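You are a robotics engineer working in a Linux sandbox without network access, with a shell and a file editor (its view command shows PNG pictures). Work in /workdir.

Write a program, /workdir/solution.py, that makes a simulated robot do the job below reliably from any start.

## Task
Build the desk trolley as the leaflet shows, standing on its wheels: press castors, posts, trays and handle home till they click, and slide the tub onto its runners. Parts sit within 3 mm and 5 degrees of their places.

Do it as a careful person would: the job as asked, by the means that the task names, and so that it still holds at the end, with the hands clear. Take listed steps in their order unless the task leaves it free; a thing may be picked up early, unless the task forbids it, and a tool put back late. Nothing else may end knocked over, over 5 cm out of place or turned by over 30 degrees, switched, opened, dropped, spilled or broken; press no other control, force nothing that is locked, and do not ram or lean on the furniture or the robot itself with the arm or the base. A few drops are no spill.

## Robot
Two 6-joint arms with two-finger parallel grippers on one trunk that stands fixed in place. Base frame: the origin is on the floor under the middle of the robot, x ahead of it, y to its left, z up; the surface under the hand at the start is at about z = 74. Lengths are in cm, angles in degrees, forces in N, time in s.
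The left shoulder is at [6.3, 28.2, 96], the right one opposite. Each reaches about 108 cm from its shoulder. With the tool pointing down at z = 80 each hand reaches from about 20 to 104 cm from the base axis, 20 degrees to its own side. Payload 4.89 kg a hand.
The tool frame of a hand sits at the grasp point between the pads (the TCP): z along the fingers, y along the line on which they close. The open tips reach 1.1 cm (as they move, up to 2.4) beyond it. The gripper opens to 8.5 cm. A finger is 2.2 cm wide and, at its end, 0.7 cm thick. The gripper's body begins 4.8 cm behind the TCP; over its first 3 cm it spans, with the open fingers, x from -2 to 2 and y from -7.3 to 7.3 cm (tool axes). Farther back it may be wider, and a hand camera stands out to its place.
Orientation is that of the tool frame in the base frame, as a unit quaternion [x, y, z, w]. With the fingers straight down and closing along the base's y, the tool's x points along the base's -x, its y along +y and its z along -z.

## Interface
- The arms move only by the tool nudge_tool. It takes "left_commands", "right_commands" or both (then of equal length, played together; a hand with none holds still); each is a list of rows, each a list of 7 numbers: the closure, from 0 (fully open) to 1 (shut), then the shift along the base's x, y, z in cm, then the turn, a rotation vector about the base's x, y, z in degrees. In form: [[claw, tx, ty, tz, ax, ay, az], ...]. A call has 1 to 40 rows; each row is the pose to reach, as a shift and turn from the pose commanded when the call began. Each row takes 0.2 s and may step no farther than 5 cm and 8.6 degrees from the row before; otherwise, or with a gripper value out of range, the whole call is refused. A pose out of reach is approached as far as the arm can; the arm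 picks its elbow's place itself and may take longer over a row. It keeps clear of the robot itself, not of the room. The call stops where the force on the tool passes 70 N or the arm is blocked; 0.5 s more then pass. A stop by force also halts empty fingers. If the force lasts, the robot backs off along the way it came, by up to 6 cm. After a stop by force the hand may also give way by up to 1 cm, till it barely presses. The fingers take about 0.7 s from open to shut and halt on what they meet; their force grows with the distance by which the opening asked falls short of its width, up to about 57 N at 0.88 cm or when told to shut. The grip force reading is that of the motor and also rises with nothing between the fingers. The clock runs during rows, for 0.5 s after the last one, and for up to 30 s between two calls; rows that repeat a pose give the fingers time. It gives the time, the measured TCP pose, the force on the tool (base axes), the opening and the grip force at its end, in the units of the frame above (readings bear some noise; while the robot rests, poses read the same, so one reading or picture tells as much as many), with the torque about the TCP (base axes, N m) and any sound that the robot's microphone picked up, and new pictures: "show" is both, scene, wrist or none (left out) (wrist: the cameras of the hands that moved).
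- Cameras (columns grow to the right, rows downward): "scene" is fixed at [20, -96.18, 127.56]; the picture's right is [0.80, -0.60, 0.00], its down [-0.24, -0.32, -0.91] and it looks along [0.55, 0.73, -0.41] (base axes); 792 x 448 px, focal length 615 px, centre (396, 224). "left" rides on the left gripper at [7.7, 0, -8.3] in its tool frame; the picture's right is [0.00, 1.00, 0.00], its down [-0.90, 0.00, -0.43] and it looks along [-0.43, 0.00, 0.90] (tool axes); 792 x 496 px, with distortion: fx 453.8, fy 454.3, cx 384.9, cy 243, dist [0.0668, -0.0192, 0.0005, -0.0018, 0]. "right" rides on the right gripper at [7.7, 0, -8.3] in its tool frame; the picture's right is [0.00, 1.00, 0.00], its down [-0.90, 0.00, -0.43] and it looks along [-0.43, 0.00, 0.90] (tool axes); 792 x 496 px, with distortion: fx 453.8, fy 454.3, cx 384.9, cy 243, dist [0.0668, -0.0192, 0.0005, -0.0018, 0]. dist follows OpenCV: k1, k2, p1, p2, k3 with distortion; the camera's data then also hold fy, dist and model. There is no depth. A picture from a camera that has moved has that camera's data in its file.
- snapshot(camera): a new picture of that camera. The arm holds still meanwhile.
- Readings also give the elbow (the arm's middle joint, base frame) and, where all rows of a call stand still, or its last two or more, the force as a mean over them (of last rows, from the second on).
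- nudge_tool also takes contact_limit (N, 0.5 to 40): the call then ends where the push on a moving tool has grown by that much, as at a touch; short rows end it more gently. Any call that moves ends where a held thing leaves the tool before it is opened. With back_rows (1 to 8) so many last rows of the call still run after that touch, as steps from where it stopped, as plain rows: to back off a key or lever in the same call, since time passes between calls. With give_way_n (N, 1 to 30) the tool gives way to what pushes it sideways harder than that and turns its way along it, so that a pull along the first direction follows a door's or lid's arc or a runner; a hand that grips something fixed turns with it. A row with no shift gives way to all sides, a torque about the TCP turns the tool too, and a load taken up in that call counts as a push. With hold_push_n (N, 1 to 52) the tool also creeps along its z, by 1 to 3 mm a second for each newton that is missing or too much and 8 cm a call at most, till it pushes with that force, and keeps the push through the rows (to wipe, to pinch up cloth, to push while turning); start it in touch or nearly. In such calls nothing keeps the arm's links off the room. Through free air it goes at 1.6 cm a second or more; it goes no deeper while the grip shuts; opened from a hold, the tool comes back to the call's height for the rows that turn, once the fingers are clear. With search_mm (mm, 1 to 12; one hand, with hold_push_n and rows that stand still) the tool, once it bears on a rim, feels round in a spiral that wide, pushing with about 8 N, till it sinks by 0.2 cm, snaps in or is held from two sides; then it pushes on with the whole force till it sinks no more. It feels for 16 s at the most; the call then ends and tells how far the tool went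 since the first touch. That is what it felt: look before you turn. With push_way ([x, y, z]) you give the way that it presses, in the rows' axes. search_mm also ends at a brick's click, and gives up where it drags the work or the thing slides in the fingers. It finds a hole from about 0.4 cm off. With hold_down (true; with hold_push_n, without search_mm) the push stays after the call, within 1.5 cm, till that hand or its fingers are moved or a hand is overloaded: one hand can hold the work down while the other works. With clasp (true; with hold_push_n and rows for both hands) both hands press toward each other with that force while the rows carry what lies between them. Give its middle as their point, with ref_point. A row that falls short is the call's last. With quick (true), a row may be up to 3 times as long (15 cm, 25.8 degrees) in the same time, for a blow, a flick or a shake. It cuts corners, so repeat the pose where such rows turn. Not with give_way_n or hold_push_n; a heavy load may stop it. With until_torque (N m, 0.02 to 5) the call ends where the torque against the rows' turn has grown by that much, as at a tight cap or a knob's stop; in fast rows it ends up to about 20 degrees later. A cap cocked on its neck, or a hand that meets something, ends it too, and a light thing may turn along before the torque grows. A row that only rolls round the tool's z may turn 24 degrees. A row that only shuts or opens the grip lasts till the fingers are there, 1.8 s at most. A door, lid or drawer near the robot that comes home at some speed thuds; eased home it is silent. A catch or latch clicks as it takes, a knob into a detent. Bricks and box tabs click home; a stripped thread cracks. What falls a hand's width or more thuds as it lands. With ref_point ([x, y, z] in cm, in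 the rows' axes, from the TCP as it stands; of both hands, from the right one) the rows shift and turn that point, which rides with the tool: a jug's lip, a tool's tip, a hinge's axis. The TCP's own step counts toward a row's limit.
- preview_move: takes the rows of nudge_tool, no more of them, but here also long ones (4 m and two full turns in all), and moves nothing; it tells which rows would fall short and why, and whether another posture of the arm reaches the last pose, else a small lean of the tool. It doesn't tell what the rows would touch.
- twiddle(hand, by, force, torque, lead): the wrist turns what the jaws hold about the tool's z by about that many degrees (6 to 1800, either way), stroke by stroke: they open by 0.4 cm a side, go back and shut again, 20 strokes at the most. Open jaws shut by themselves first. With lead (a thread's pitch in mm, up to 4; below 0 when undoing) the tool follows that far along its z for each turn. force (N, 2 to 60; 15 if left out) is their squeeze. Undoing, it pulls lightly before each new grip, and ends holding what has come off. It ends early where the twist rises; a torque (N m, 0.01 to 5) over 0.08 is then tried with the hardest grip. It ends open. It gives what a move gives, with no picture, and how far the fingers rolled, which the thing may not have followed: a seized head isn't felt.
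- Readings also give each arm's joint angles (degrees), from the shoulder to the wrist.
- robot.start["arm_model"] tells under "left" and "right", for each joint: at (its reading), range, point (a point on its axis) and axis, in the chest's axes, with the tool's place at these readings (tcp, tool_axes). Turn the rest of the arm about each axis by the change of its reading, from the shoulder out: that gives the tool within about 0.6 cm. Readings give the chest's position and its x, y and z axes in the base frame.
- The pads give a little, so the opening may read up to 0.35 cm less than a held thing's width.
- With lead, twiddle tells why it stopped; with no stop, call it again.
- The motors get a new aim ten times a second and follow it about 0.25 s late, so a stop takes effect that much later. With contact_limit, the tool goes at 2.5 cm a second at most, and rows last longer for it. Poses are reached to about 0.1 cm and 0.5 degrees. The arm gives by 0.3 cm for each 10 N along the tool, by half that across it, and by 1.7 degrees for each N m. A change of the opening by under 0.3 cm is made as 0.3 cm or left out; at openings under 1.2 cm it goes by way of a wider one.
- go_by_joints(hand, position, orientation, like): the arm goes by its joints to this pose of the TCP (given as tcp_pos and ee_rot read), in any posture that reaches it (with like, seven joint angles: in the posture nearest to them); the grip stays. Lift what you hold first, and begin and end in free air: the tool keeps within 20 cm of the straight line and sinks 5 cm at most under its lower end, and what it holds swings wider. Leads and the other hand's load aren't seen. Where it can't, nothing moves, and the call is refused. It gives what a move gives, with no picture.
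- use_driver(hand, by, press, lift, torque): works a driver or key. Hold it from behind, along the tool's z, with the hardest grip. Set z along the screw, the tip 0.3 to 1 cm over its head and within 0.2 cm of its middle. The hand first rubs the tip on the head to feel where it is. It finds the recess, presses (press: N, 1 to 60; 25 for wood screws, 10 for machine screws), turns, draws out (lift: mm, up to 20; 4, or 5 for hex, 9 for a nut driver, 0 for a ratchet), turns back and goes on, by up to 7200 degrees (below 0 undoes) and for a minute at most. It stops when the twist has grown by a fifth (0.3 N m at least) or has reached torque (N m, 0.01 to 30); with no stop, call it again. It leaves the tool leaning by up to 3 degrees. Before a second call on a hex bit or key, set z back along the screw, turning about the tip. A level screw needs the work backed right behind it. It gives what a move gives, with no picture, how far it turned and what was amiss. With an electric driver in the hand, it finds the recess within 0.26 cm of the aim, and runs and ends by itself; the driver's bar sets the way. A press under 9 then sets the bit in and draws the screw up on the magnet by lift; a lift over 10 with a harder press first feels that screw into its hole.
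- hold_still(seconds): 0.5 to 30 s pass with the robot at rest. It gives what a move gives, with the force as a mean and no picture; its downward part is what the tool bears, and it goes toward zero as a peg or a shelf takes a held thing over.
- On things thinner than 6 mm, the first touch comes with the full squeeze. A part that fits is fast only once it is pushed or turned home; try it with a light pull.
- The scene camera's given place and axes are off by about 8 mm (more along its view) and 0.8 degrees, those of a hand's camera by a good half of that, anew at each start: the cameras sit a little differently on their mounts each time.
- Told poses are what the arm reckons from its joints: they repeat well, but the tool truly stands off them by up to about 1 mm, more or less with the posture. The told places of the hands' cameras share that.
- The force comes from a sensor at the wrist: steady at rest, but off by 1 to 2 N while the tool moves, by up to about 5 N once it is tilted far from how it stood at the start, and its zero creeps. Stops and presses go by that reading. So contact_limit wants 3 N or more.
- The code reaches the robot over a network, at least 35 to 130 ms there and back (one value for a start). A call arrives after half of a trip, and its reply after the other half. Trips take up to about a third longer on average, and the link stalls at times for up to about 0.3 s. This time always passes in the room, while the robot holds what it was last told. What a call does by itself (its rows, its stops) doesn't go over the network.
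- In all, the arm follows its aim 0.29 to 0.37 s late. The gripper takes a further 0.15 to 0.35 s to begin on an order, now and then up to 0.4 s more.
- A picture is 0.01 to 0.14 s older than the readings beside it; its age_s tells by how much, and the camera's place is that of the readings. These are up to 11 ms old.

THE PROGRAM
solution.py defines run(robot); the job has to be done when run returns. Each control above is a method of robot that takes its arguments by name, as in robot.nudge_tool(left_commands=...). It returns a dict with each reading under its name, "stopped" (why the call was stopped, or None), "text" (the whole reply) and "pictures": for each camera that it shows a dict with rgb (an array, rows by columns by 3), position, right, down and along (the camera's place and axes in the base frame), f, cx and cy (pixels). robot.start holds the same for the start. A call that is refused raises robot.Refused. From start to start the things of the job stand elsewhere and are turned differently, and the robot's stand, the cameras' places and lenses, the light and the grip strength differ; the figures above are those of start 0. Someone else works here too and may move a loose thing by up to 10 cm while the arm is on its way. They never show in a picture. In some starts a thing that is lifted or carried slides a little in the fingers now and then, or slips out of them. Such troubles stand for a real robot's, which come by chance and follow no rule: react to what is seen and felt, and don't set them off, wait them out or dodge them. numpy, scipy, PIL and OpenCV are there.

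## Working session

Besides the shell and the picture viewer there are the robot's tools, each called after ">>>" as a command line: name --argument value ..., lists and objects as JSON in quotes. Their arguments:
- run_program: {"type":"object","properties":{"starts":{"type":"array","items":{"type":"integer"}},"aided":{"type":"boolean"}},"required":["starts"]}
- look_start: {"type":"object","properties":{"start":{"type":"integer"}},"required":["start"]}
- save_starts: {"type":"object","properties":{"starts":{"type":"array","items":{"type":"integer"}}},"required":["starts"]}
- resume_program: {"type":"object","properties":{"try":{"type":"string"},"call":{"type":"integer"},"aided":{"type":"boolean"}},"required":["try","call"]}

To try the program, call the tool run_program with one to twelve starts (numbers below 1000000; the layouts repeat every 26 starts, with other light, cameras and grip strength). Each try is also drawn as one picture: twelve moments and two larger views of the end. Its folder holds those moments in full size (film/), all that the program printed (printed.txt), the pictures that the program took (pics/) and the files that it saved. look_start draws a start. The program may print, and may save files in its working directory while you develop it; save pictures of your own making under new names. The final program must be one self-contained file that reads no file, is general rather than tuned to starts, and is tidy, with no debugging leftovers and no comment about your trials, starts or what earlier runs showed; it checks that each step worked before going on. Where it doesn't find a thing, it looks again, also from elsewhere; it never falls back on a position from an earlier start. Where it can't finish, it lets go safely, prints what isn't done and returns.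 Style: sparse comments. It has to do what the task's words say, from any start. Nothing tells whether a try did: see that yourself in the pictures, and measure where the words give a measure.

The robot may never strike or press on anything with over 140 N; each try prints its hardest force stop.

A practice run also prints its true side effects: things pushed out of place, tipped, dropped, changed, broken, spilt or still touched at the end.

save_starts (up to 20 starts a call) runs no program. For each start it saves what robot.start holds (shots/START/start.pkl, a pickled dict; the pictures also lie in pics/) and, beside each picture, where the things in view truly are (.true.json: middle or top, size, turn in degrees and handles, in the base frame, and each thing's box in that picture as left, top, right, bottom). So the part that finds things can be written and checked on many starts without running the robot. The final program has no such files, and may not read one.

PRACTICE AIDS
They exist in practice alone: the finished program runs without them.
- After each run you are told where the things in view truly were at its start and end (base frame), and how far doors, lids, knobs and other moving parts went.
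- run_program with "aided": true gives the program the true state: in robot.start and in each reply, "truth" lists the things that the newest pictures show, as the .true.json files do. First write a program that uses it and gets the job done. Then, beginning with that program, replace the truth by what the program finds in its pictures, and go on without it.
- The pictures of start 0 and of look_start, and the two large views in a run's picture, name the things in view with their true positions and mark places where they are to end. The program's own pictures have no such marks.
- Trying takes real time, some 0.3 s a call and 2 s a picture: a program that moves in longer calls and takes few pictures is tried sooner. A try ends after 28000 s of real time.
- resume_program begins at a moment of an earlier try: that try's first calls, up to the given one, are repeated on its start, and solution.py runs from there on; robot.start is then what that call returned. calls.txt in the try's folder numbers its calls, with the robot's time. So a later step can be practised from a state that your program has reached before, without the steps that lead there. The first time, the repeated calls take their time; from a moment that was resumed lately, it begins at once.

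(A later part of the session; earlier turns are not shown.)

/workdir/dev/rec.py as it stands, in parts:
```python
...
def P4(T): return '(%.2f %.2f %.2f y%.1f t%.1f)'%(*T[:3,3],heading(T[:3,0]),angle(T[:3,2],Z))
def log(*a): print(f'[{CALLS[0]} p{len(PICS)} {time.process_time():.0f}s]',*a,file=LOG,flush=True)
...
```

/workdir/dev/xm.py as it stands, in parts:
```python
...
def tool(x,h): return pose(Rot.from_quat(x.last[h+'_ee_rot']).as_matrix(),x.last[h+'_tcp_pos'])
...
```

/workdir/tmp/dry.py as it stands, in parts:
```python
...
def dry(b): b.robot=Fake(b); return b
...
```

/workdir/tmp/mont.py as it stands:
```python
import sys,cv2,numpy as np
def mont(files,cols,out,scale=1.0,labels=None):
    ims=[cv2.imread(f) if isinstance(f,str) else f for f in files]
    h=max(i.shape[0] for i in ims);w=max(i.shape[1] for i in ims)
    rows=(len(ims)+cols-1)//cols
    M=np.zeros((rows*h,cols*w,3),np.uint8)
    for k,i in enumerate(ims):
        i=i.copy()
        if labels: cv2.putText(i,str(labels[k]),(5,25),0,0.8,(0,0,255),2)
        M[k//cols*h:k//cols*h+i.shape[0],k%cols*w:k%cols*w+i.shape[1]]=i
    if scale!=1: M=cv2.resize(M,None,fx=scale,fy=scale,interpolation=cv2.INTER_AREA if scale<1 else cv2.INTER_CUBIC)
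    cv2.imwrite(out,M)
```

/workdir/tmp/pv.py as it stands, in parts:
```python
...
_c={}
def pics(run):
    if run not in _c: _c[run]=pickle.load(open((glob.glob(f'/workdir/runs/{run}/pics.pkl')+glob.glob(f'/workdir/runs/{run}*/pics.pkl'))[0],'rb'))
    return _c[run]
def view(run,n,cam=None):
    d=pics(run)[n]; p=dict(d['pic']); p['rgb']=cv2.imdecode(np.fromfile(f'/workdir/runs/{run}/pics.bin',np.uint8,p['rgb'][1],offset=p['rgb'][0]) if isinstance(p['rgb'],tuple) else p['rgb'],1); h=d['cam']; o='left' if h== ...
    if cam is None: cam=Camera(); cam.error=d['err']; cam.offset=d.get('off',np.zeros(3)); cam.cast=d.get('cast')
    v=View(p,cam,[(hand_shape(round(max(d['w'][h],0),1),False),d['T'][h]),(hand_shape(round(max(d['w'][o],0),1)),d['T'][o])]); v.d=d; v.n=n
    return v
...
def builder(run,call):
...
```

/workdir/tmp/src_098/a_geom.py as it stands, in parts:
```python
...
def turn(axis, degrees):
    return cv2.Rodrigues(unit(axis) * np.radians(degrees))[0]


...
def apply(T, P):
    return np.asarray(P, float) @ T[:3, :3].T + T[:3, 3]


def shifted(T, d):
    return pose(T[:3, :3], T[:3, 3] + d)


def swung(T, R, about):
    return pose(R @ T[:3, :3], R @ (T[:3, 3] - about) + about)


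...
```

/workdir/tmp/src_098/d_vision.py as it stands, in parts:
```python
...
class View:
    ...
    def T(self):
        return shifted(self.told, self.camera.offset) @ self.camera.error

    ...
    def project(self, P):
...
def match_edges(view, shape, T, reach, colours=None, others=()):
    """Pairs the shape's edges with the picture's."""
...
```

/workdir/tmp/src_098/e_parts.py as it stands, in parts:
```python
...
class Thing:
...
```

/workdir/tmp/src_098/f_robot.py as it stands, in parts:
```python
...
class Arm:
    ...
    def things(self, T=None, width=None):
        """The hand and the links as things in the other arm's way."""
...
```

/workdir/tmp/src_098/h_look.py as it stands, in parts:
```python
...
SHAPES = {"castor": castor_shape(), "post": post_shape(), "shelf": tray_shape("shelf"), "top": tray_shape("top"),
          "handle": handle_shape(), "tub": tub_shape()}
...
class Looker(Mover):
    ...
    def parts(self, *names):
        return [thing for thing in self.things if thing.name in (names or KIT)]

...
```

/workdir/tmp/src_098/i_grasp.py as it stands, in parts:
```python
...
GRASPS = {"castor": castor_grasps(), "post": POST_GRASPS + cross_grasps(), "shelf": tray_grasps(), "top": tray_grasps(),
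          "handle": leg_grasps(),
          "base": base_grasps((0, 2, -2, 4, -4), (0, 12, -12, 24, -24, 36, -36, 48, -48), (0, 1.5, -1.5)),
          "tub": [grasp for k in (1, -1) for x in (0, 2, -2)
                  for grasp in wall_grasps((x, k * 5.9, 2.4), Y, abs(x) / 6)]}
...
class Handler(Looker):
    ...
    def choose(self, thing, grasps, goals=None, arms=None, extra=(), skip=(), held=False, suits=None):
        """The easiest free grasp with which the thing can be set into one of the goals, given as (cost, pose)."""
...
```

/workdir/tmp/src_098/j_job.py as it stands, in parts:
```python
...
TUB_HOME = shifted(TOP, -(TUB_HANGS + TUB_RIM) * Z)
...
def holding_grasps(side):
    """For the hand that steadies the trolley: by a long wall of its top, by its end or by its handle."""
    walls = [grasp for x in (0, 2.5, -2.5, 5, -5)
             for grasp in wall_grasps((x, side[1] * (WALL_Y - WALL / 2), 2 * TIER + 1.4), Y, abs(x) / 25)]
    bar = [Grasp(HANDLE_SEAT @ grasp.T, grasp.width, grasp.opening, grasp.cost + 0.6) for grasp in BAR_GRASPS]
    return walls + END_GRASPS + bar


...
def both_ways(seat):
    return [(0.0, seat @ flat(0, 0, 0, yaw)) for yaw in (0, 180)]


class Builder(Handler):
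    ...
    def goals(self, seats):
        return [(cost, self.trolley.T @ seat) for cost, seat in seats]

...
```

```bash
cd /workdir; awk '/== step 17/,0' runs/099_start454/log.txt | cut -c1-230 | tail -32; sed -n 786,812p runs/099_start461/calls.txt; python3 tmp/pv.py 099_start461 124 125 127 131 132 133 -c 2 2>&1 | tail -3
```

```text
[1205 p228 1603s]    close -> 0.64
[1206 p228 1603s] put_aside right
[1206 p228 1681s] set_down right (74.40 -46.40 73.97 y-120.0 t0.0)
[1208 p228 1681s]    STOP row 12 (right hand): touch; the [69.52, -43.2, 78.01] [-0.5, -0.6, 2.3]
[1208 p228 1681s]    relax (69.52 -43.18 78.04 y59.1 t169.8) [-0.1 -2.2  1.6] True
[1219 p231 1684s]    examine -> tub(74.44 -46.37 74.08 y-120.7 t0.3) pics [229, 228, 230] scores [0.85]
[1225 p232 1686s]    approach -> right tub(74.46 -46.39 74.07 y-120.7 t0.2) G(w0.6 o3.0 c0.12) tool (69.43 -43.27 78.16 y-120.3 t175.1) pics [231] scores [0.84]
[1227 p232 1686s]    close -> 0.64
[1228 p232 1686s] put_aside right
[1228 p232 1764s] set_down right (74.40 -46.40 73.97 y-120.0 t0.0)
[1230 p232 1764s]    STOP row 12 (right hand): touch; the [69.42, -43.38, 78.1] [-0.2, 0.0, 1.8]
[1230 p232 1764s]    relax (69.42 -43.36 78.13 y-120.1 t174.9) [ 0.2 -1.6  1.1] True
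[1234 p232 1764s] !! fetch the tub can't be gripped as it has to be pics [231] scores [0.84]
[1234 p232 1764s] recover
[1267 p244 1768s]    take_stock -> base(78.25 -7.10 79.15 y90.5 t0.1) tub(74.48 -46.47 74.02 y-120.1 t0.1) 3 0
[1267 p244 1768s] hang_tub
[1274 p247 1772s]    examine -> tub(74.46 -46.44 74.09 y-120.3 t0.4) pics [245, 244, 246] scores [0.82]
[1280 p248 1772s]    approach -> right tub(74.42 -46.40 74.09 y-120.1 t0.3) G(w0.6 o3.0 c0.45) tool (69.29 -43.63 78.99 y59.8 t175.2) pics [247] scores [0.81]
[1282 p248 1772s]    close -> 0.67
[1296 p251 1775s]    measure -> tub(63.00 -7.24 95.56 y-88.9 t0.7) base(78.15 -7.15 79.19 y90.6 t0.1) hold [-0.17  5.66  5.24]  pics [248, 249, 250] scores [0.77, 0.77]
[1300 p252 1775s]    seen_hold -> (64.01 -7.31 95.47 y-89.6 t0.6) (0.05 -0.04 -0.02 y-0.2 t0.4) [-0.04 -0.41  0.18] pics [251] scores [0.64]
[1300 p252 1775s] steady left   3.0
[1308 p253 1776s]    approach -> left base(78.17 -7.12 79.15 y90.5 t0.2) G(w1.6 o3.4 c0.60) tool (78.13 4.70 107.64 y-179.7 t164.9) pics [252] scores [0.75]
[1311 p254 1776s]    close -> 1.57
[1312 p255 1776s]    steady -> base(78.15 -7.03 79.19 y90.6 t0.1) pics [254] scores [0.75]
[1313 p256 1776s]    seen_hold -> (63.98 -7.33 95.47 y-89.7 t0.5) (0.06 -0.04 -0.02 y-0.2 t0.7) [-0.33 -0.6   0.17] pics [255] scores [0.72]
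[1327 p256 1776s]    enter -> True
[1329 p256 1776s] == step 18 wall 3968
[1329 p256 1776s] push_tub
[1334 p258 1778s]    locate_tub -> (-0.09 5.27 0.08 y0.1 t0.2) base(78.16 -7.02 79.21 y90.5 t0.2) pics [256, 257] scores [0.84, 0.67]
[1348 p260 1780s]    locate_tub -> (-0.06 -0.07 0.05 y-0.2 t0.1) base(78.19 -6.98 79.12 y90.5 t0.1) pics [258, 259] scores [0.74, 0.65]
[1352 p260 1780s] end
786 1483.8 s snapshot
787 1485.9 s nudge_tool
788 1487.3 s nudge_tool
789 1487.4 s snapshot
790 1487.6 s snapshot
791 1489.1 s nudge_tool
792 1490.3 s nudge_tool
793 1491.5 s nudge_tool
794 1493.8 s nudge_tool
795 1495.2 s nudge_tool
796 1497.2 s nudge_tool
797 1498.8 s nudge_tool
798 1502.2 s nudge_tool
799 1503.3 s hold_still
800 1504.5 s nudge_tool
801 1505.6 s hold_still
802 1506.8 s nudge_tool
803 1507.9 s hold_still
804 1509.1 s nudge_tool
805 1510.2 s hold_still
806 1511.4 s nudge_tool
807 1513.1 s nudge_tool
808 1515.0 s nudge_tool
809 1520.8 s nudge_tool
810 1522.8 s nudge_tool
811 1522.9 s snapshot
812 1529.0 s nudge_tool
```

View /workdir/tmp/a.png

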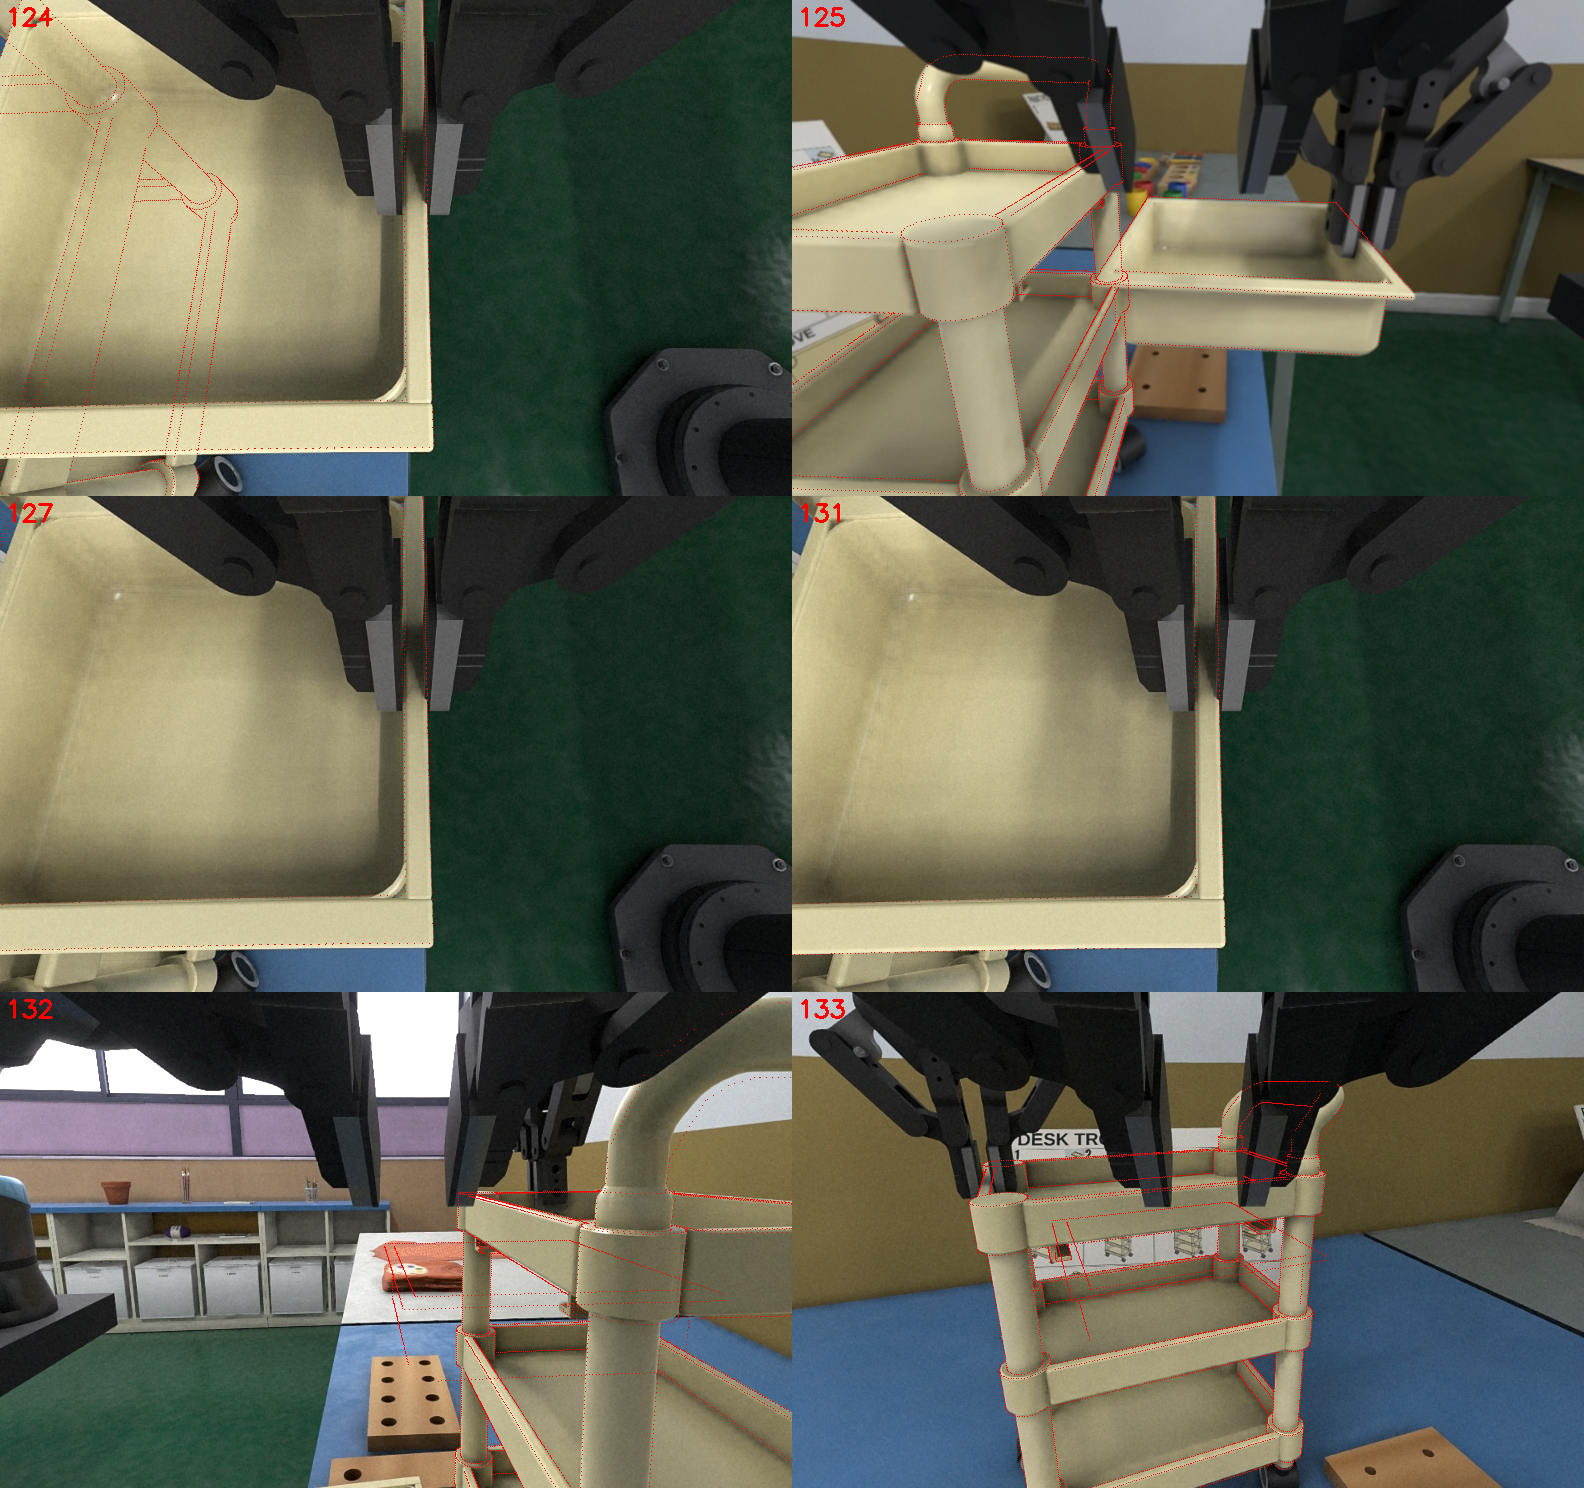

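```bash
cd /workdir; python3 - <<'E'
import glob,re,numpy as np
rows=[]
for f in sorted(glob.glob('runs/0[6-9]*/log.txt')):
    L=[l for l in open(f) if 'seen_hold ->' in l]
    for a,b in zip(L[::2],L[1::2]):
        g=lambda l:(np.array(re.findall(r'\) \(([^y]*) y',l)[0].split(),float),np.array(re.findall(r'\) \[([^\]]*)\]',l)[0].split(),float))
        try:(pa,ra),(pb,rb)=g(a),g(b)
        except Exception: continue
        rows.append((np.linalg.norm(rb-ra),f.split('/')[1],(pb-pa).round(2),(rb-ra).round(2),ra))
print(len(rows),np.percentile([r[0] for r in rows],[50,75,90,95]).round(2))
for r in sorted(rows,key=lambda r:-r[0])[:16]: print(*r)
E
cd tmp; cat > r454.py <<'E'
from dry import *
b=dry(builder('099_start454',773))
out = Y * -np.sign(b.trolley.T[0, 1]); away = lambda by: by * b.trolley.T[:3, :3] @ out
plan = b.choose(b.trolley, holding_grasps(-out), arms=[b.left]); print(plan.cost,P4(b.trolley.T@plan.grasp.T),P4(b.trolley.T))
avoid = [Thing(t.name, t.shape, shifted(t.T, away(by) - 3 * Y)) for by in (0, -10) for t in b.left.things(b.trolley.T @ plan.grasp.T, 3.0)]
seats=both_ways(shifted(TUB_HOME, 5.2 * out + 0.25 * Z)); tub=b.parts('tub')[0]
for av in ([],avoid[:1],avoid[1:2],avoid[2:3],avoid[3:]):
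    t=time.time(); p=b.choose(tub,GRASPS['tub'],b.goals(seats),None,av); print(p and (p.cost,p.arm.name,P4(b.goals(seats)[p.goal][1]@p.hold)),time.time()-t)
E
python3 r454.py
```

```text
134 [0.37 0.51 0.85 1.03]
3.607616941971528 099_start461 [ 0.22 -0.1   0.42] [-1.28  3.37  0.14] [ 0.33 -0.01 -0.01]
3.009916942375653 077_start392 [-0.14 -0.05  0.38] [ 1.24  2.74 -0.12] [-0.26  0.2   0.03]
1.6218816233005418 080_start407 [ 0.31 -0.01  0.24] [-0.06  1.62  0.05] [ 0.41 -0.72  0.12]
1.3348408144793895 081_start414 [ 0.06  0.04 -0.03] [-0.57 -1.2   0.13] [-0.14  0.64  0.07]
1.2761661333854617 098_start449 [ 0.18 -0.02  0.14] [-0.25  1.25  0.06] [-0.25 -1.32  0.04]
1.2287391912037313 077_start396 [-0.2   0.03 -0.21] [-0.28 -1.17  0.25] [-0.52  0.25  0.02]
1.195867885679685 072_start363 [0.1  0.03 0.03] [ 0.36  1.14 -0.03] [-0.62 -1.07 -0.02]
0.9458858282054976 077_start390 [ 0.03  0.08 -0.17] [-0.93  0.17  0.03] [ 0.65 -0.4   0.23]
0.9064215354899727 077_start389 [0.08 0.11 0.11] [0.78 0.04 0.46] [-0.82 -0.86 -0.19]
0.897217922246318 098_start443 [-0.02  0.04  0.07] [-0.48 -0.75  0.11] [-0.26 -0.53  0.04]
0.89044932477935 098_start447 [ 0.18  0.   -0.1 ] [ 0.13 -0.88  0.04] [-0.38  0.32  0.  ]
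0.8695976080923866 080_start403 [-0.03  0.02  0.09] [-0.47 -0.72  0.13] [ 0.45 -0.01  0.06]
0.8640601830891178 081_start415 [ 0.03 -0.05 -0.01] [-0.8   0.29  0.15] [-0.67 -1.14 -0.15]
0.8516454661418683 086_start432 [-0.11  0.    0.16] [ 0.14  0.84 -0.01] [-0.2  -0.4   0.17]
0.8386894538504701 086_start434 [0.04 0.03 0.07] [-0.47 -0.69 -0.08] [ 1.01 -0.28  0.03]
0.8142481194328912 082_start411 [ 0.11  0.04 -0.28] [-0.77  0.26  0.05] [-0.5  -0.    0.08]
0.6186335413886663 (77.33 -17.13 102.99 y-179.4 t155.0) (78.29 -7.15 79.08 y90.6 t0.1)
(np.float64(1.1282788375690773), 'right', '(67.19 -7.43 100.29 y90.6 t175.1)') 0.7200832366943359
None 1.0163187980651855
None 1.1123621463775635
(np.float64(1.1282788375690773), 'right', '(67.19 -7.43 100.29 y90.6 t175.1)') 0.8135488033294678
None 1.1140847206115723
```

```bash
cd /workdir; cat src/d_vision.py
```

```text
# ---------------------------------------------------------------- pictures

OTHER, BLUE, CREAM, WOOD, BLACK, GREY, HIDDEN = range(7)


class Camera:
    """What is known of one hand camera: its error on the mount, how far its arm is off, and its colour cast."""

    def __init__(self):
        self.error, self.offset = np.eye(4), np.zeros(3)
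        self.cast = None


def told_pose(picture):
    U, _, Vt = np.linalg.svd(np.column_stack([picture[k] for k in ("right", "down", "along")]))
    return pose(U @ Vt, picture["position"])


class View:
    """One picture, with what hides parts of it as (shape, pose) pairs."""

    def __init__(self, picture, camera, screens=()):
        self.camera, self.screens = camera, list(screens)
        self.told = told_pose(picture)
        self.f = np.array([picture["f"], picture.get("fy", picture["f"])])
        self.centre = np.array([picture["cx"], picture["cy"]])
        self.dist = np.array(picture.get("dist", np.zeros(5)), float)
        self.rgb = np.array(picture["rgb"], np.uint8)
        self.size = np.array(self.rgb.shape[1::-1])
        self.label = self._classify(cv2.GaussianBlur(self.rgb.astype(np.float32), (0, 0), 1.0))
        self._shown = None, None

    def _classify(self, rgb):
        r, g, b = np.moveaxis(np.log(rgb + 4), 2, 0)
        warm, green, light = r - b, g - (r + b) / 2, rgb.mean(2)
        table = (warm < -0.35) & (np.abs(green) < 0.18) & (light > 35)
        if table.mean() > 0.08:
            self.camera.cast = np.median(warm[table]) + 0.63, np.median(green[table]) - 0.04
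        cast = self.camera.cast or (0.0, 0.0)
        warm, green = warm - cast[0], green - cast[1]
        level = np.median(light[table]) if table.mean() > 0.08 else np.percentile(light, 60)
        label = np.full(light.shape, OTHER, np.uint8)
        plain = np.abs(green - 0.05) < 0.2
        label[plain & (np.abs(warm) < 0.33)] = GREY
        label[plain & (warm < -0.3)] = BLUE
        label[(warm > 0.1) & (warm < 0.62) & (green > 0.19 * warm) & (green < 0.3)] = CREAM
        label[(warm > 0.42) & (green <= 0.19 * warm) & (green > -0.1)] = WOOD
        label[(light < 0.62 * level) & (np.abs(warm + 0.02) < 0.26) & (np.abs(green) < 0.11)] = BLACK
        return label

    @property
    def T(self):
        return shifted(self.told, self.camera.offset) @ self.camera.error

    @property
    def eye(self):
        return self.T[:3, 3]

    @functools.lru_cache(10)
    def image(self, colours):
        """The smoothed picture or, with colours, their mask."""
        if not colours:
            return cv2.GaussianBlur(self.rgb.astype(np.float32), (0, 0), 0.7)
        worth = [1 if kind in colours else 0.5 * (kind == GREY and CREAM in colours) for kind in range(HIDDEN)]
        return cv2.GaussianBlur(np.float32(worth)[self.label], (0, 0), 1.2)

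    def project(self, P):
        back = inv(self.T).astype(P.dtype)
        x, y, depth = back[:3, :3] @ P.T + back[:3, 3:]
        depth = np.maximum(depth, 1e-3)
        x, y = (x / depth).clip(-1.5, 1.5), (y / depth).clip(-1.5, 1.5)
        r2 = x * x + y * y
        (k1, k2, p1, p2, k3), (fx, fy), (cx, cy) = self.dist.tolist(), self.f.tolist(), self.centre.tolist()
        near = np.minimum(r2, 1.6)
        gain = 1 + near * (k1 + near * (k2 + near * k3)) + 2 * p1 * y + 2 * p2 * x
        return np.column_stack([(x * gain + p2 * r2) * fx + cx, (y * gain + p1 * r2) * fy + cy])

    def rays(self, uv):
        K = np.array([[self.f[0], 0, self.centre[0]], [0, self.f[1], self.centre[1]], [0, 0, 1]])
        xy = cv2.undistortPoints(np.array(uv, float).reshape(-1, 1, 2), K, self.dist).reshape(-1, 2)
        return np.column_stack([xy, np.ones(len(xy))]) @ self.T[:3, :3].T

    def within(self, uv, margin=3):
        u, v = uv.T
        return (u > margin) & (v > margin) & (u < self.size[0] - 1 - margin) & (v < self.size[1] - 1 - margin)

    def shown(self):
        """The labels, with the hands blanked out."""
        if self._shown[0] is not self.camera.error:
            w, h = self.size // 8
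            ends = self.eye + 70 * self.rays(np.mgrid[:h, :w][::-1].reshape(2, -1).T * 8 + 3.5)
            hidden = np.zeros(len(ends), bool)
            for shape, T in self.screens:
                hidden |= shape.hides(apply(inv(T), self.eye), apply(inv(T), ends), 0.3)
            hidden = np.kron(hidden.reshape(h, w), np.ones((8, 8), bool))
            label = self.label.copy()
            label[:8 * h, :8 * w][hidden] = HIDDEN
            self._shown = self.camera.error, label
        return self._shown[1]

    def sees(self, P, others=()):
        seen = self.within(self.project(P))
        for shape, T in self.screens + list(others):
            back = inv(T)
            seen[seen] = ~shape.hides(apply(back, self.eye), apply(back, P[seen]))
        return seen


def sample(image, uv):
    shape = uv.shape[:-1]
    uv = uv.reshape(-1, 2).astype(np.float32)
    uv = np.concatenate([uv, np.zeros((-len(uv) % 1000 or 1000 * (len(uv) == 0), 2), np.float32)])
    out = cv2.remap(image, uv.reshape(-1, 1000, 2), None, cv2.INTER_LINEAR, borderMode=cv2.BORDER_REPLICATE)
    return out.reshape(len(uv), -1)[:int(np.prod(shape))].reshape(shape + image.shape[2:])


def edge_slopes(view, shape, T, reach, colours, others):
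    """How the picture changes across the shape's edges, by half pixels. With colours: their mask, at the outline."""
    eye = apply(inv(T), view.eye)
    P, along, weight = shape.edges(eye, max(0.12, np.linalg.norm(eye) / 90))
    seen = view.sees(apply(T, P), others)
    P, along, weight = P[seen], along[seen], weight[seen]
    side = unit(np.cross(along, P - eye))
    if colours:
        near = [shape.hides(eye, eye + 3 * (P + 0.12 * k * side - eye)) for k in (-1, 1)]
        side = side * np.where(near[0], 1, -1)[:, None]
        P, along, side, weight = (k[near[0] != near[1]] for k in (P, along, side, np.ones(len(P))))
    W = apply(T, P)
    uv = view.project(W)
    tangent = unit(view.project(apply(T, P + 0.01 * along)) - uv)
    normal = tangent[:, ::-1] * (1, -1)
    normal *= np.where(((view.project(apply(T, P + 0.01 * side)) - uv) * normal).sum(1) < 0, -1, 1)[:, None]
    s = np.arange(-reach - 1.5, reach + 1.75, 0.5)
    spots = uv[:, None] + s[:, None] * normal[:, None]
    profile = sum(sample(view.image(colours), spots + k * tangent[:, None]) for k in (-1.3, 0, 1.3)) / 3
    slope = profile[:, :-4] - profile[:, 4:]
    slope = slope / 0.2 if colours else np.linalg.norm(slope, axis=2) / (4 + 0.03 * profile[:, 2:-2].mean(2))
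    before, middle, after = slope[:, :-2], slope[:, 1:-1], slope[:, 2:]
    peaks = np.where((middle >= before) & (middle > after) & (middle > 1), middle, 0)
    return P, normal, weight, peaks, s[3:-3] + 0.25 * (after - before) / np.maximum(2 * middle - before - after, 1e-6)


def match_edges(view, shape, T, reach, colours=None, others=()):
    """Pairs the shape's edges with the picture's."""
    P, normal, weight, peaks, offsets = edge_slopes(view, shape, T, reach, colours, others)
    nearness = np.exp(-0.7 * np.linspace(-1, 1, peaks.shape[1]) ** 2)
    pick = np.arange(len(P)), (np.sqrt(peaks.clip(0, 8)) * nearness).argmax(1)
    target = (view.project(apply(T, P)) * normal).sum(1) + np.where(peaks[pick] > 0, offsets[pick], 0)
    return P, normal, target, weight, (peaks[pick] / 3).clip(0, 1)


def rates(view, fit, P, normal):
    """How fast edge points cross the picture as the fit moves, and as the camera does."""
    W, R = apply(fit.T, P), view.T[:3, :3]
    Q = (W - view.eye) @ R
    dQ = normal * view.f / Q[:, 2:]
    dQ = np.column_stack([dQ, -(dQ * Q[:, :2]).sum(1) / Q[:, 2]])
    dW = dQ @ R.T
    return np.hstack([dW, np.cross(W - apply(fit.T, fit.pivot), dW)]) @ fit.basis, -np.hstack([dQ, np.cross(Q, dQ)])


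class Fit:
    """A shape whose pose is sought. spread holds its leeway: shifts (cm), then turns (degrees), in axes."""

    def __init__(self, shape, T, spread, colours=(CREAM,), axes=None, pivot=(0, 0, 0)):
        self.shape, self.T, self.colours, self.pivot = shape, T.copy(), colours, np.array(pivot, float)
        axes = np.eye(3) if axes is None else axes
        scale = np.concatenate([spread[:3], np.radians(spread[3:])])
        self.basis = np.kron(np.eye(2), axes) * scale
        self.gone = np.zeros(6)
        self.score = self.evidence = 0.0

    def at(self, T):
        fit = copy.copy(self)
        fit.T, fit.gone = T, np.zeros(6)
        return fit

    def step(self, x):
        move = self.basis @ x
        self.T = shifted(swung(self.T, cv2.Rodrigues(move[3:])[0], apply(self.T, self.pivot)), move[:3])
        self.gone += x
        return self


COARSE = ((16, True), (10, True), (6, True), (4, False), (3, False), (2, False), (2, False))
FINE = COARSE[3:]
CLOSE = ((6, False),) + FINE
SCORE = lambda fit: fit.score


def adjust(views, fits, plan=COARSE, cameras=(), others=()):
    """Moves the fits, and the given cameras on their mounts, till the edges agree with the views."""
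    bodies = list(fits) + list(cameras)
    n = 6 * len(bodies)
    for reach, outline in plan:
        pairs = []
        for view in views:
            for k, fit in enumerate(fits):
                if view in getattr(fit, "views", views):
                    rest = list(others) + [(f.shape, f.T) for f in fits
                                           if f is not fit and view in getattr(f, "views", views)]
                    pairs.append((view, k) + match_edges(view, fit.shape, fit.T, reach,
                                                         fit.colours if outline else None, rest))
        for sweep in range(3):
            H = np.eye(n)
            g = -np.concatenate([b.gone for b in bodies])
            tally = np.zeros((len(fits), 2))
            for view, k, P, normal, target, weight, strength in pairs:
                miss = target - (view.project(apply(fits[k].T, P)) * normal).sum(1)
                J = np.zeros((len(P), n))
                J[:, 6 * k:6 * k + 6], by_camera = rates(view, fits[k], P, normal)
                for j, mount in enumerate(cameras, len(fits)):
                    if mount.camera is view.camera:
                        J[:, 6 * j:6 * j + 6] = by_camera @ mount.seen_from(view)
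                width = max(0.7, reach * 0.4 / (1 + 0.5 * sweep))
                w = weight * strength / (1 + (miss / width) ** 2) ** 2 / (2.0 * width) ** 2
                H += J.T @ (J * w[:, None])
                g += J.T @ (w * miss)
                tally[k] += (weight * (strength > 0) * np.exp(-(miss / 1.5) ** 2)).sum(), weight.sum()
            x = np.linalg.solve(H, g)
            for j, body in enumerate(bodies):
                body.step(x[6 * j:6 * j + 6])
    for fit, (agreeing, total) in zip(fits, tally):
        fit.score, fit.evidence = agreeing / (total + 5), (agreeing - 0.45 * total) / len(views)
    return fits[0]


def scan(views, fit, others, most=4):
    """The likeliest few poses within the fit's leeway, since edges that run side by side can mislead one."""
    J, weights, answers, grid = [], [], [], np.linspace(-1.5, 1.5, 121)
    for view, colours in itertools.product(views, (None, fit.colours)):
        scale = view.f[0] / max(np.linalg.norm(apply(fit.T, fit.shape.middle) - view.eye), 10)
        P, normal, weight, peaks, _ = edge_slopes(view, fit.shape, fit.T, round(1.5 * scale), colours, others)
        columns = np.rint(np.linspace(0, peaks.shape[1] - 1, len(grid))).astype(int)
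        answers.append(maximum_filter1d((peaks / 5).clip(0, 1), 2)[:, columns])
        J.append(rates(view, fit, P, normal)[0] / scale / (grid[1] - grid[0]))
        weights.append(weight)
    J, weights, answers = (np.concatenate(k).astype(np.float32) for k in (J, weights, answers))
    random, x = np.random.default_rng(0), np.zeros((1, 6))
    for scatter, blur, count in ((1.4, 8, 5000), (0.5, 5, 3000), (0.25, 3.5, 2000), (0.12, 3, 1500)):
        x = np.vstack([x, x[random.integers(len(x), size=count)] + random.normal(0, scatter, (count, 6))])
        near = answers.copy()
        for k in range(-2 * int(blur), 2 * int(blur) + 1):
            np.maximum(near, np.roll(answers, k, 1) * math.exp(-(k / blur) ** 2), out=near)
        near[:, [0, -1]] = 0
        merit = []
        for batch in np.array_split(x.astype(np.float32), count // 100):
            columns = (batch @ J.T + len(grid) / 2).clip(0, len(grid) - 1).astype(np.int32)
            merit.append(near.ravel()[columns + len(grid) * np.arange(len(J), dtype=np.int32)] @ weights)
        x = x[np.argsort(0.003 * (x * x).sum(1) - np.concatenate(merit) / (weights.sum() + 1))[:count // 25]]
    chosen = []
    for candidate in x:
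        if len(chosen) < most and all(np.abs(J @ (candidate - other)).max(initial=0) > 8 for other in chosen):
            chosen.append(candidate)
    return [fit.at(fit.T).step(candidate).T for candidate in chosen]


def refit(views, fit, others=(), plan=COARSE):
    """The best fit from several starts."""
    tried = lambda T, plan: adjust(views, [fit.at(T)], plan, others=others)
    return max([tried(fit.T, plan)] + [tried(T, FINE) for T in scan(views, fit, others)], key=SCORE)


def register(views, fits, others=(), pinned=1):
    """Fits a part and the trolley to each other. All but the first views may shift, as the arms' readings do."""
    part, trolley = fits
    part = refit(views, part, [*others, (trolley.shape, trolley.T)])
    trolley = refit(views, trolley, [*others, (part.shape, part.T)])
    fits = [fit.at(fit.T) for fit in (part, trolley)]
    adjust(views, fits, FINE, loosened(views[pinned:]), others)
    return fits


def loosened(views):
    """Gives each view a mount of its own."""
    for view in views:
        view.camera = copy.copy(view.camera)
    return [Mount(view.camera, (0.2, 0.2, 0.2), 0.2) for view in views]


class Mount:
    """A camera's place on its mount, as something to adjust."""

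    def __init__(self, camera, shifts=(0.6, 0.6, 1.0), degrees=0.7):
        self.camera = camera
        self.basis = np.diag([*shifts] + [np.radians(degrees)] * 3)
        self.gone = np.zeros(6)

    def seen_from(self, view):
        return self.basis

    def step(self, x):
        move = self.basis @ x
        self.camera.error = self.camera.error @ pose(cv2.Rodrigues(move[3:])[0], move[:3])
        self.gone += x


class Offset(Mount):
    """How far a camera's arm stands off its readings, as something to adjust."""

    def __init__(self, camera):
        super().__init__(camera, (0.15, 0.15, 0.15), 0.0)

    def seen_from(self, view):
        return np.kron(np.eye(2), view.T[:3, :3].T) @ self.basis

    def step(self, x):
        self.camera.offset = self.camera.offset + self.basis[:3] @ x
        self.gone += x
```

```bash
cd /workdir/tmp; sed -n 13,18p pv.py; sed -n 33,50p pv.py; grep -n "def " dv.py; ls ../runs/0[6-9]*/pics.bin | wc -l; df -h /workdir | tail -1
```

```text
def view(run,n,cam=None):
    d=pics(run)[n]; p=dict(d['pic']); p['rgb']=cv2.imdecode(np.fromfile(f'/workdir/runs/{run}/pics.bin',np.uint8,p['rgb'][1],offset=p['rgb'][0]) if isinstance(p['rgb'],tuple) else p['rgb'],1); h=d['cam']; o='left' if h=='right' else 'right'
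    if cam is None: cam=Camera(); cam.error=d['err']; cam.offset=d.get('off',np.zeros(3)); cam.cast=d.get('cast')
    v=View(p,cam,[(hand_shape(round(max(d['w'][h],0),1),False),d['T'][h]),(hand_shape(round(max(d['w'][o],0),1)),d['T'][o])]); v.d=d; v.n=n
    return v
def states(run): return pickle.load(open((glob.glob(f'/workdir/runs/{run}/states.pkl')+glob.glob(f'/workdir/runs/{run}*/states.pkl'))[0],'rb'))
    for n in ns:
        v=view(a[0],n); fits=[] if '-raw' in a else [(mkshape(s),T) for s,T,_ in v.d['fits'][-2:]]
        mid=lambda f: apply(f[1],np.mean(f[0].bounds(),0))
        if "-lab" in a: v.rgb=(PAL[v.label][...,::-1]/1.15).astype(np.uint8)
        ims.append(overlay(v,fits,k,0.15,mid((mkshape(v.d['fits'][-2:][0][0]),v.d['fits'][-2:][0][1])) if z else None,z,flip=True))
    mont(ims,int(c),'/workdir/tmp/a.png',sc,labels=ns)
4:def load_src(names,g):
10:def overlay(v,items,k=1,step=0.15,around=None,size=120,flip=False,color=(0,0,255)):
23:def fit_dims(G,make,p0,views,Ts,its=6,reach=2,fixed=(),others=()):
183
/dev/vda        252G   32G   50G  39% /
```

```bash
cd /workdir/tmp; cat > slid.py <<'E'
from pv import *
import re,os
def one(f):
    run=f.split('/')[-2]; out=[]
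    if not os.path.exists(f'/workdir/runs/{run}/pics.bin'): return out
    L=[l for l in open(f) if 'seen_hold ->' in l]
    for a,b in zip(L[::2],L[1::2]):
        n,m=(int(re.findall(r'pics \[(\d+)',l)[0]) for l in (a,b))
        g=lambda l:np.array(re.findall(r'\) \[([^\]]*)\]',l)[0].split(),float)
        A,B=view(run,n),view(run,m); T=[T for k,T in A.d['things'] if k=='tub'][0]
        C=copy.copy(A); C.rgb=B.rgb
        (_,_,ta,w,sa),(_,_,tb,_,sb)=(match_edges(v,SHAPES['tub'],T,10) for v in (A,C))
        ok=np.minimum(sa,sb)>0.9; d=np.abs(ta-tb)[ok]
        out.append((round(np.percentile(d,75),2),round(np.median(d),2),round((d>1).mean(),2),ok.sum(),run,n,m,(g(b)-g(a)).round(1)))
    pv._c.clear()
    return out
import pv,multiprocessing as mp
R=sum(mp.Pool(2).map(one,sorted(glob.glob('/workdir/runs/0[6-9]*/log.txt'))),[])
print(len(R),np.percentile([r[0] for r in R],[10,50,90]),np.percentile([r[3] for r in R],[0,10,50]))
for r in sorted(R,key=lambda r:-r[0])[:14]: print(*r)
for r in R:
    if r[4] in('099_start461','077_start392','080_start407'): print('*',*r)
E
OMP_NUM_THREADS=1 python3 slid.py
```

```text
134 [0.09  0.245 1.014] [149.  213.2 282.5]
1.59 0.43 0.36 149 082_start424 190 194 [-0.4 -0.   0.2]
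1.45 0.15 0.29 218 080_start403 173 177 [-0.5 -0.7  0.1]
1.27 0.12 0.3 201 082_start411 270 274 [-0.8  0.3  0. ]
1.21 0.13 0.31 282 086_start439 156 160 [-0.4  0.   0.1]
1.17 0.22 0.29 173 077_start389 181 185 [0.8 0.  0.5]
1.17 0.13 0.28 265 081_start415 238 242 [-0.8  0.3  0.2]
1.15 0.11 0.28 264 082_start413 296 300 [-0.5 -0.   0. ]
1.09 0.11 0.25 231 099_start455 122 126 [-0.3 -0.3  0.1]
1.08 0.15 0.31 220 098_start443 131 135 [-0.5 -0.8  0.1]
1.05 0.22 0.27 266 099_start465 136 140 [-0.4 -0.   0.1]
1.04 0.27 0.27 218 080_start402 118 122 [-0.4 -0.   0.1]
1.03 0.17 0.26 339 086_start435 127 131 [-0.4  0.   0.1]
1.02 0.17 0.27 255 072_start372 119 123 [-0.4  0.   0.2]
1.02 0.13 0.26 248 099_start463 140 144 [-0.4  0.1  0.1]
* 0.1 0.04 0.01 293 077_start392 131 135 [ 1.2  2.7 -0.1]
* 0.16 0.06 0.04 290 077_start392 142 146 [-0.1  0.1 -0. ]
* 0.09 0.04 0.01 293 077_start392 150 154 [ 0.2 -0.1 -0.1]
* 0.45 0.09 0.13 315 080_start407 134 138 [-0.1  1.6  0.1]
* 0.12 0.06 0.03 243 080_start407 142 146 [ 0. -0.  0.]
* 0.1 0.04 0.01 300 099_start461 127 131 [-1.3  3.4  0.1]
```

```bash
cd /workdir/tmp; cat > slid.py <<'E'
from pv import *
import re,os
def one(f):
    run=f.split('/')[-2]; out=[]
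    if not os.path.exists(f'/workdir/runs/{run}/pics.bin'): return out
    L=[l for l in open(f) if 'seen_hold ->' in l]
    for a,b in zip(L[::2],L[1::2]):
        n,m=(int(re.findall(r'pics \[(\d+)',l)[0]) for l in (a,b))
        A,B=view(run,n),view(run,m); T=[T for k,T in A.d['things'] if k=='tub'][0]
        C=copy.copy(A); C.rgb=B.rgb
        (P,nm,ta,w,sa),(_,_,tb,_,sb)=(match_edges(v,SHAPES['tub'],T,10) for v in (A,C))
        ok=sa>0.9; d=np.abs(ta-tb)[ok]; tool=A.d['T'][A.d['cam']]; piv=apply(tool,1.2*Z)
        row=[(d>2).mean()]
        for T2 in (shifted(T,.15*tool[:3,0]),shifted(T,.15*tool[:3,2]),swung(T,turn(tool[:3,1],1.5),piv),swung(T,turn(tool[:3,0],1.5),piv)):
            e=np.abs(((A.project(apply(T2,P))-A.project(apply(T,P)))*nm).sum(1))[ok]; row.append((e>2).mean())
        out.append(row)
    pv._c.clear()
    return out
import pv,multiprocessing as mp
R=np.array(sum(mp.Pool(2).map(one,sorted(glob.glob('/workdir/runs/0[6-9]*/log.txt'))),[]))
print(np.percentile(R,[0,10,50,90,97,100],axis=0).round(2))
E
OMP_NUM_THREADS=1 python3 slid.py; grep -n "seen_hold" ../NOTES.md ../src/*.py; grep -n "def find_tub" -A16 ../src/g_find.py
```

```text
[[0.   0.23 0.   0.   0.  ]
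 [0.01 0.32 0.04 0.04 0.04]
 [0.06 0.39 0.15 0.31 0.14]
 [0.14 0.5  0.33 0.4  0.3 ]
 [0.18 0.57 0.39 0.45 0.32]
 [0.21 0.61 0.42 0.48 0.36]]
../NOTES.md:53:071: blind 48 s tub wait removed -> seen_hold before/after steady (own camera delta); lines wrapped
../src/i_grasp.py:335:    def seen_hold(self, arm):
../src/j_job.py:426:            before = self.seen_hold(arm)
../src/j_job.py:428:            arm.hold = self.seen_hold(arm) @ inv(before) @ arm.hold
216:def find_tub(views, tub, known):
217-    fits = [best_fit(views, tub, tray_poses(tub, T), LYING, bodies(known))
218-            for T in find_rectangles(views, (12.6, 12.6), 3.5, (CREAM,), 2, known)]
219-    return max(fits, key=lambda fit: fit.score, default=None)
220-
221-
222-BLOCKS = ((20.0, 10.4, 1.8), (11.5, 11.1, 1.6), (15.5, 5.0, 1.8))
223-
224-
225-def find_block(views, size, known):
226-    """One of the wooden holders that the small parts came in, as a list."""
227-    x, y, z = size
228-    for T in find_rectangles(views, (x, y), z, (WOOD,), 1, known, (BLACK, CREAM)):
229-        block = Thing("holder", Shape().box((-x / 2, -y / 2, 0), (x / 2, y / 2, z)), T, (WOOD,))
230-        block.T = best_fit(views, block, [T, T @ flat(0, 0, 0, 90)][:1 + (x < 1.3 * y)], LYING, bodies(known), 5).T
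231-        block.size = size
232-        return [block]
```

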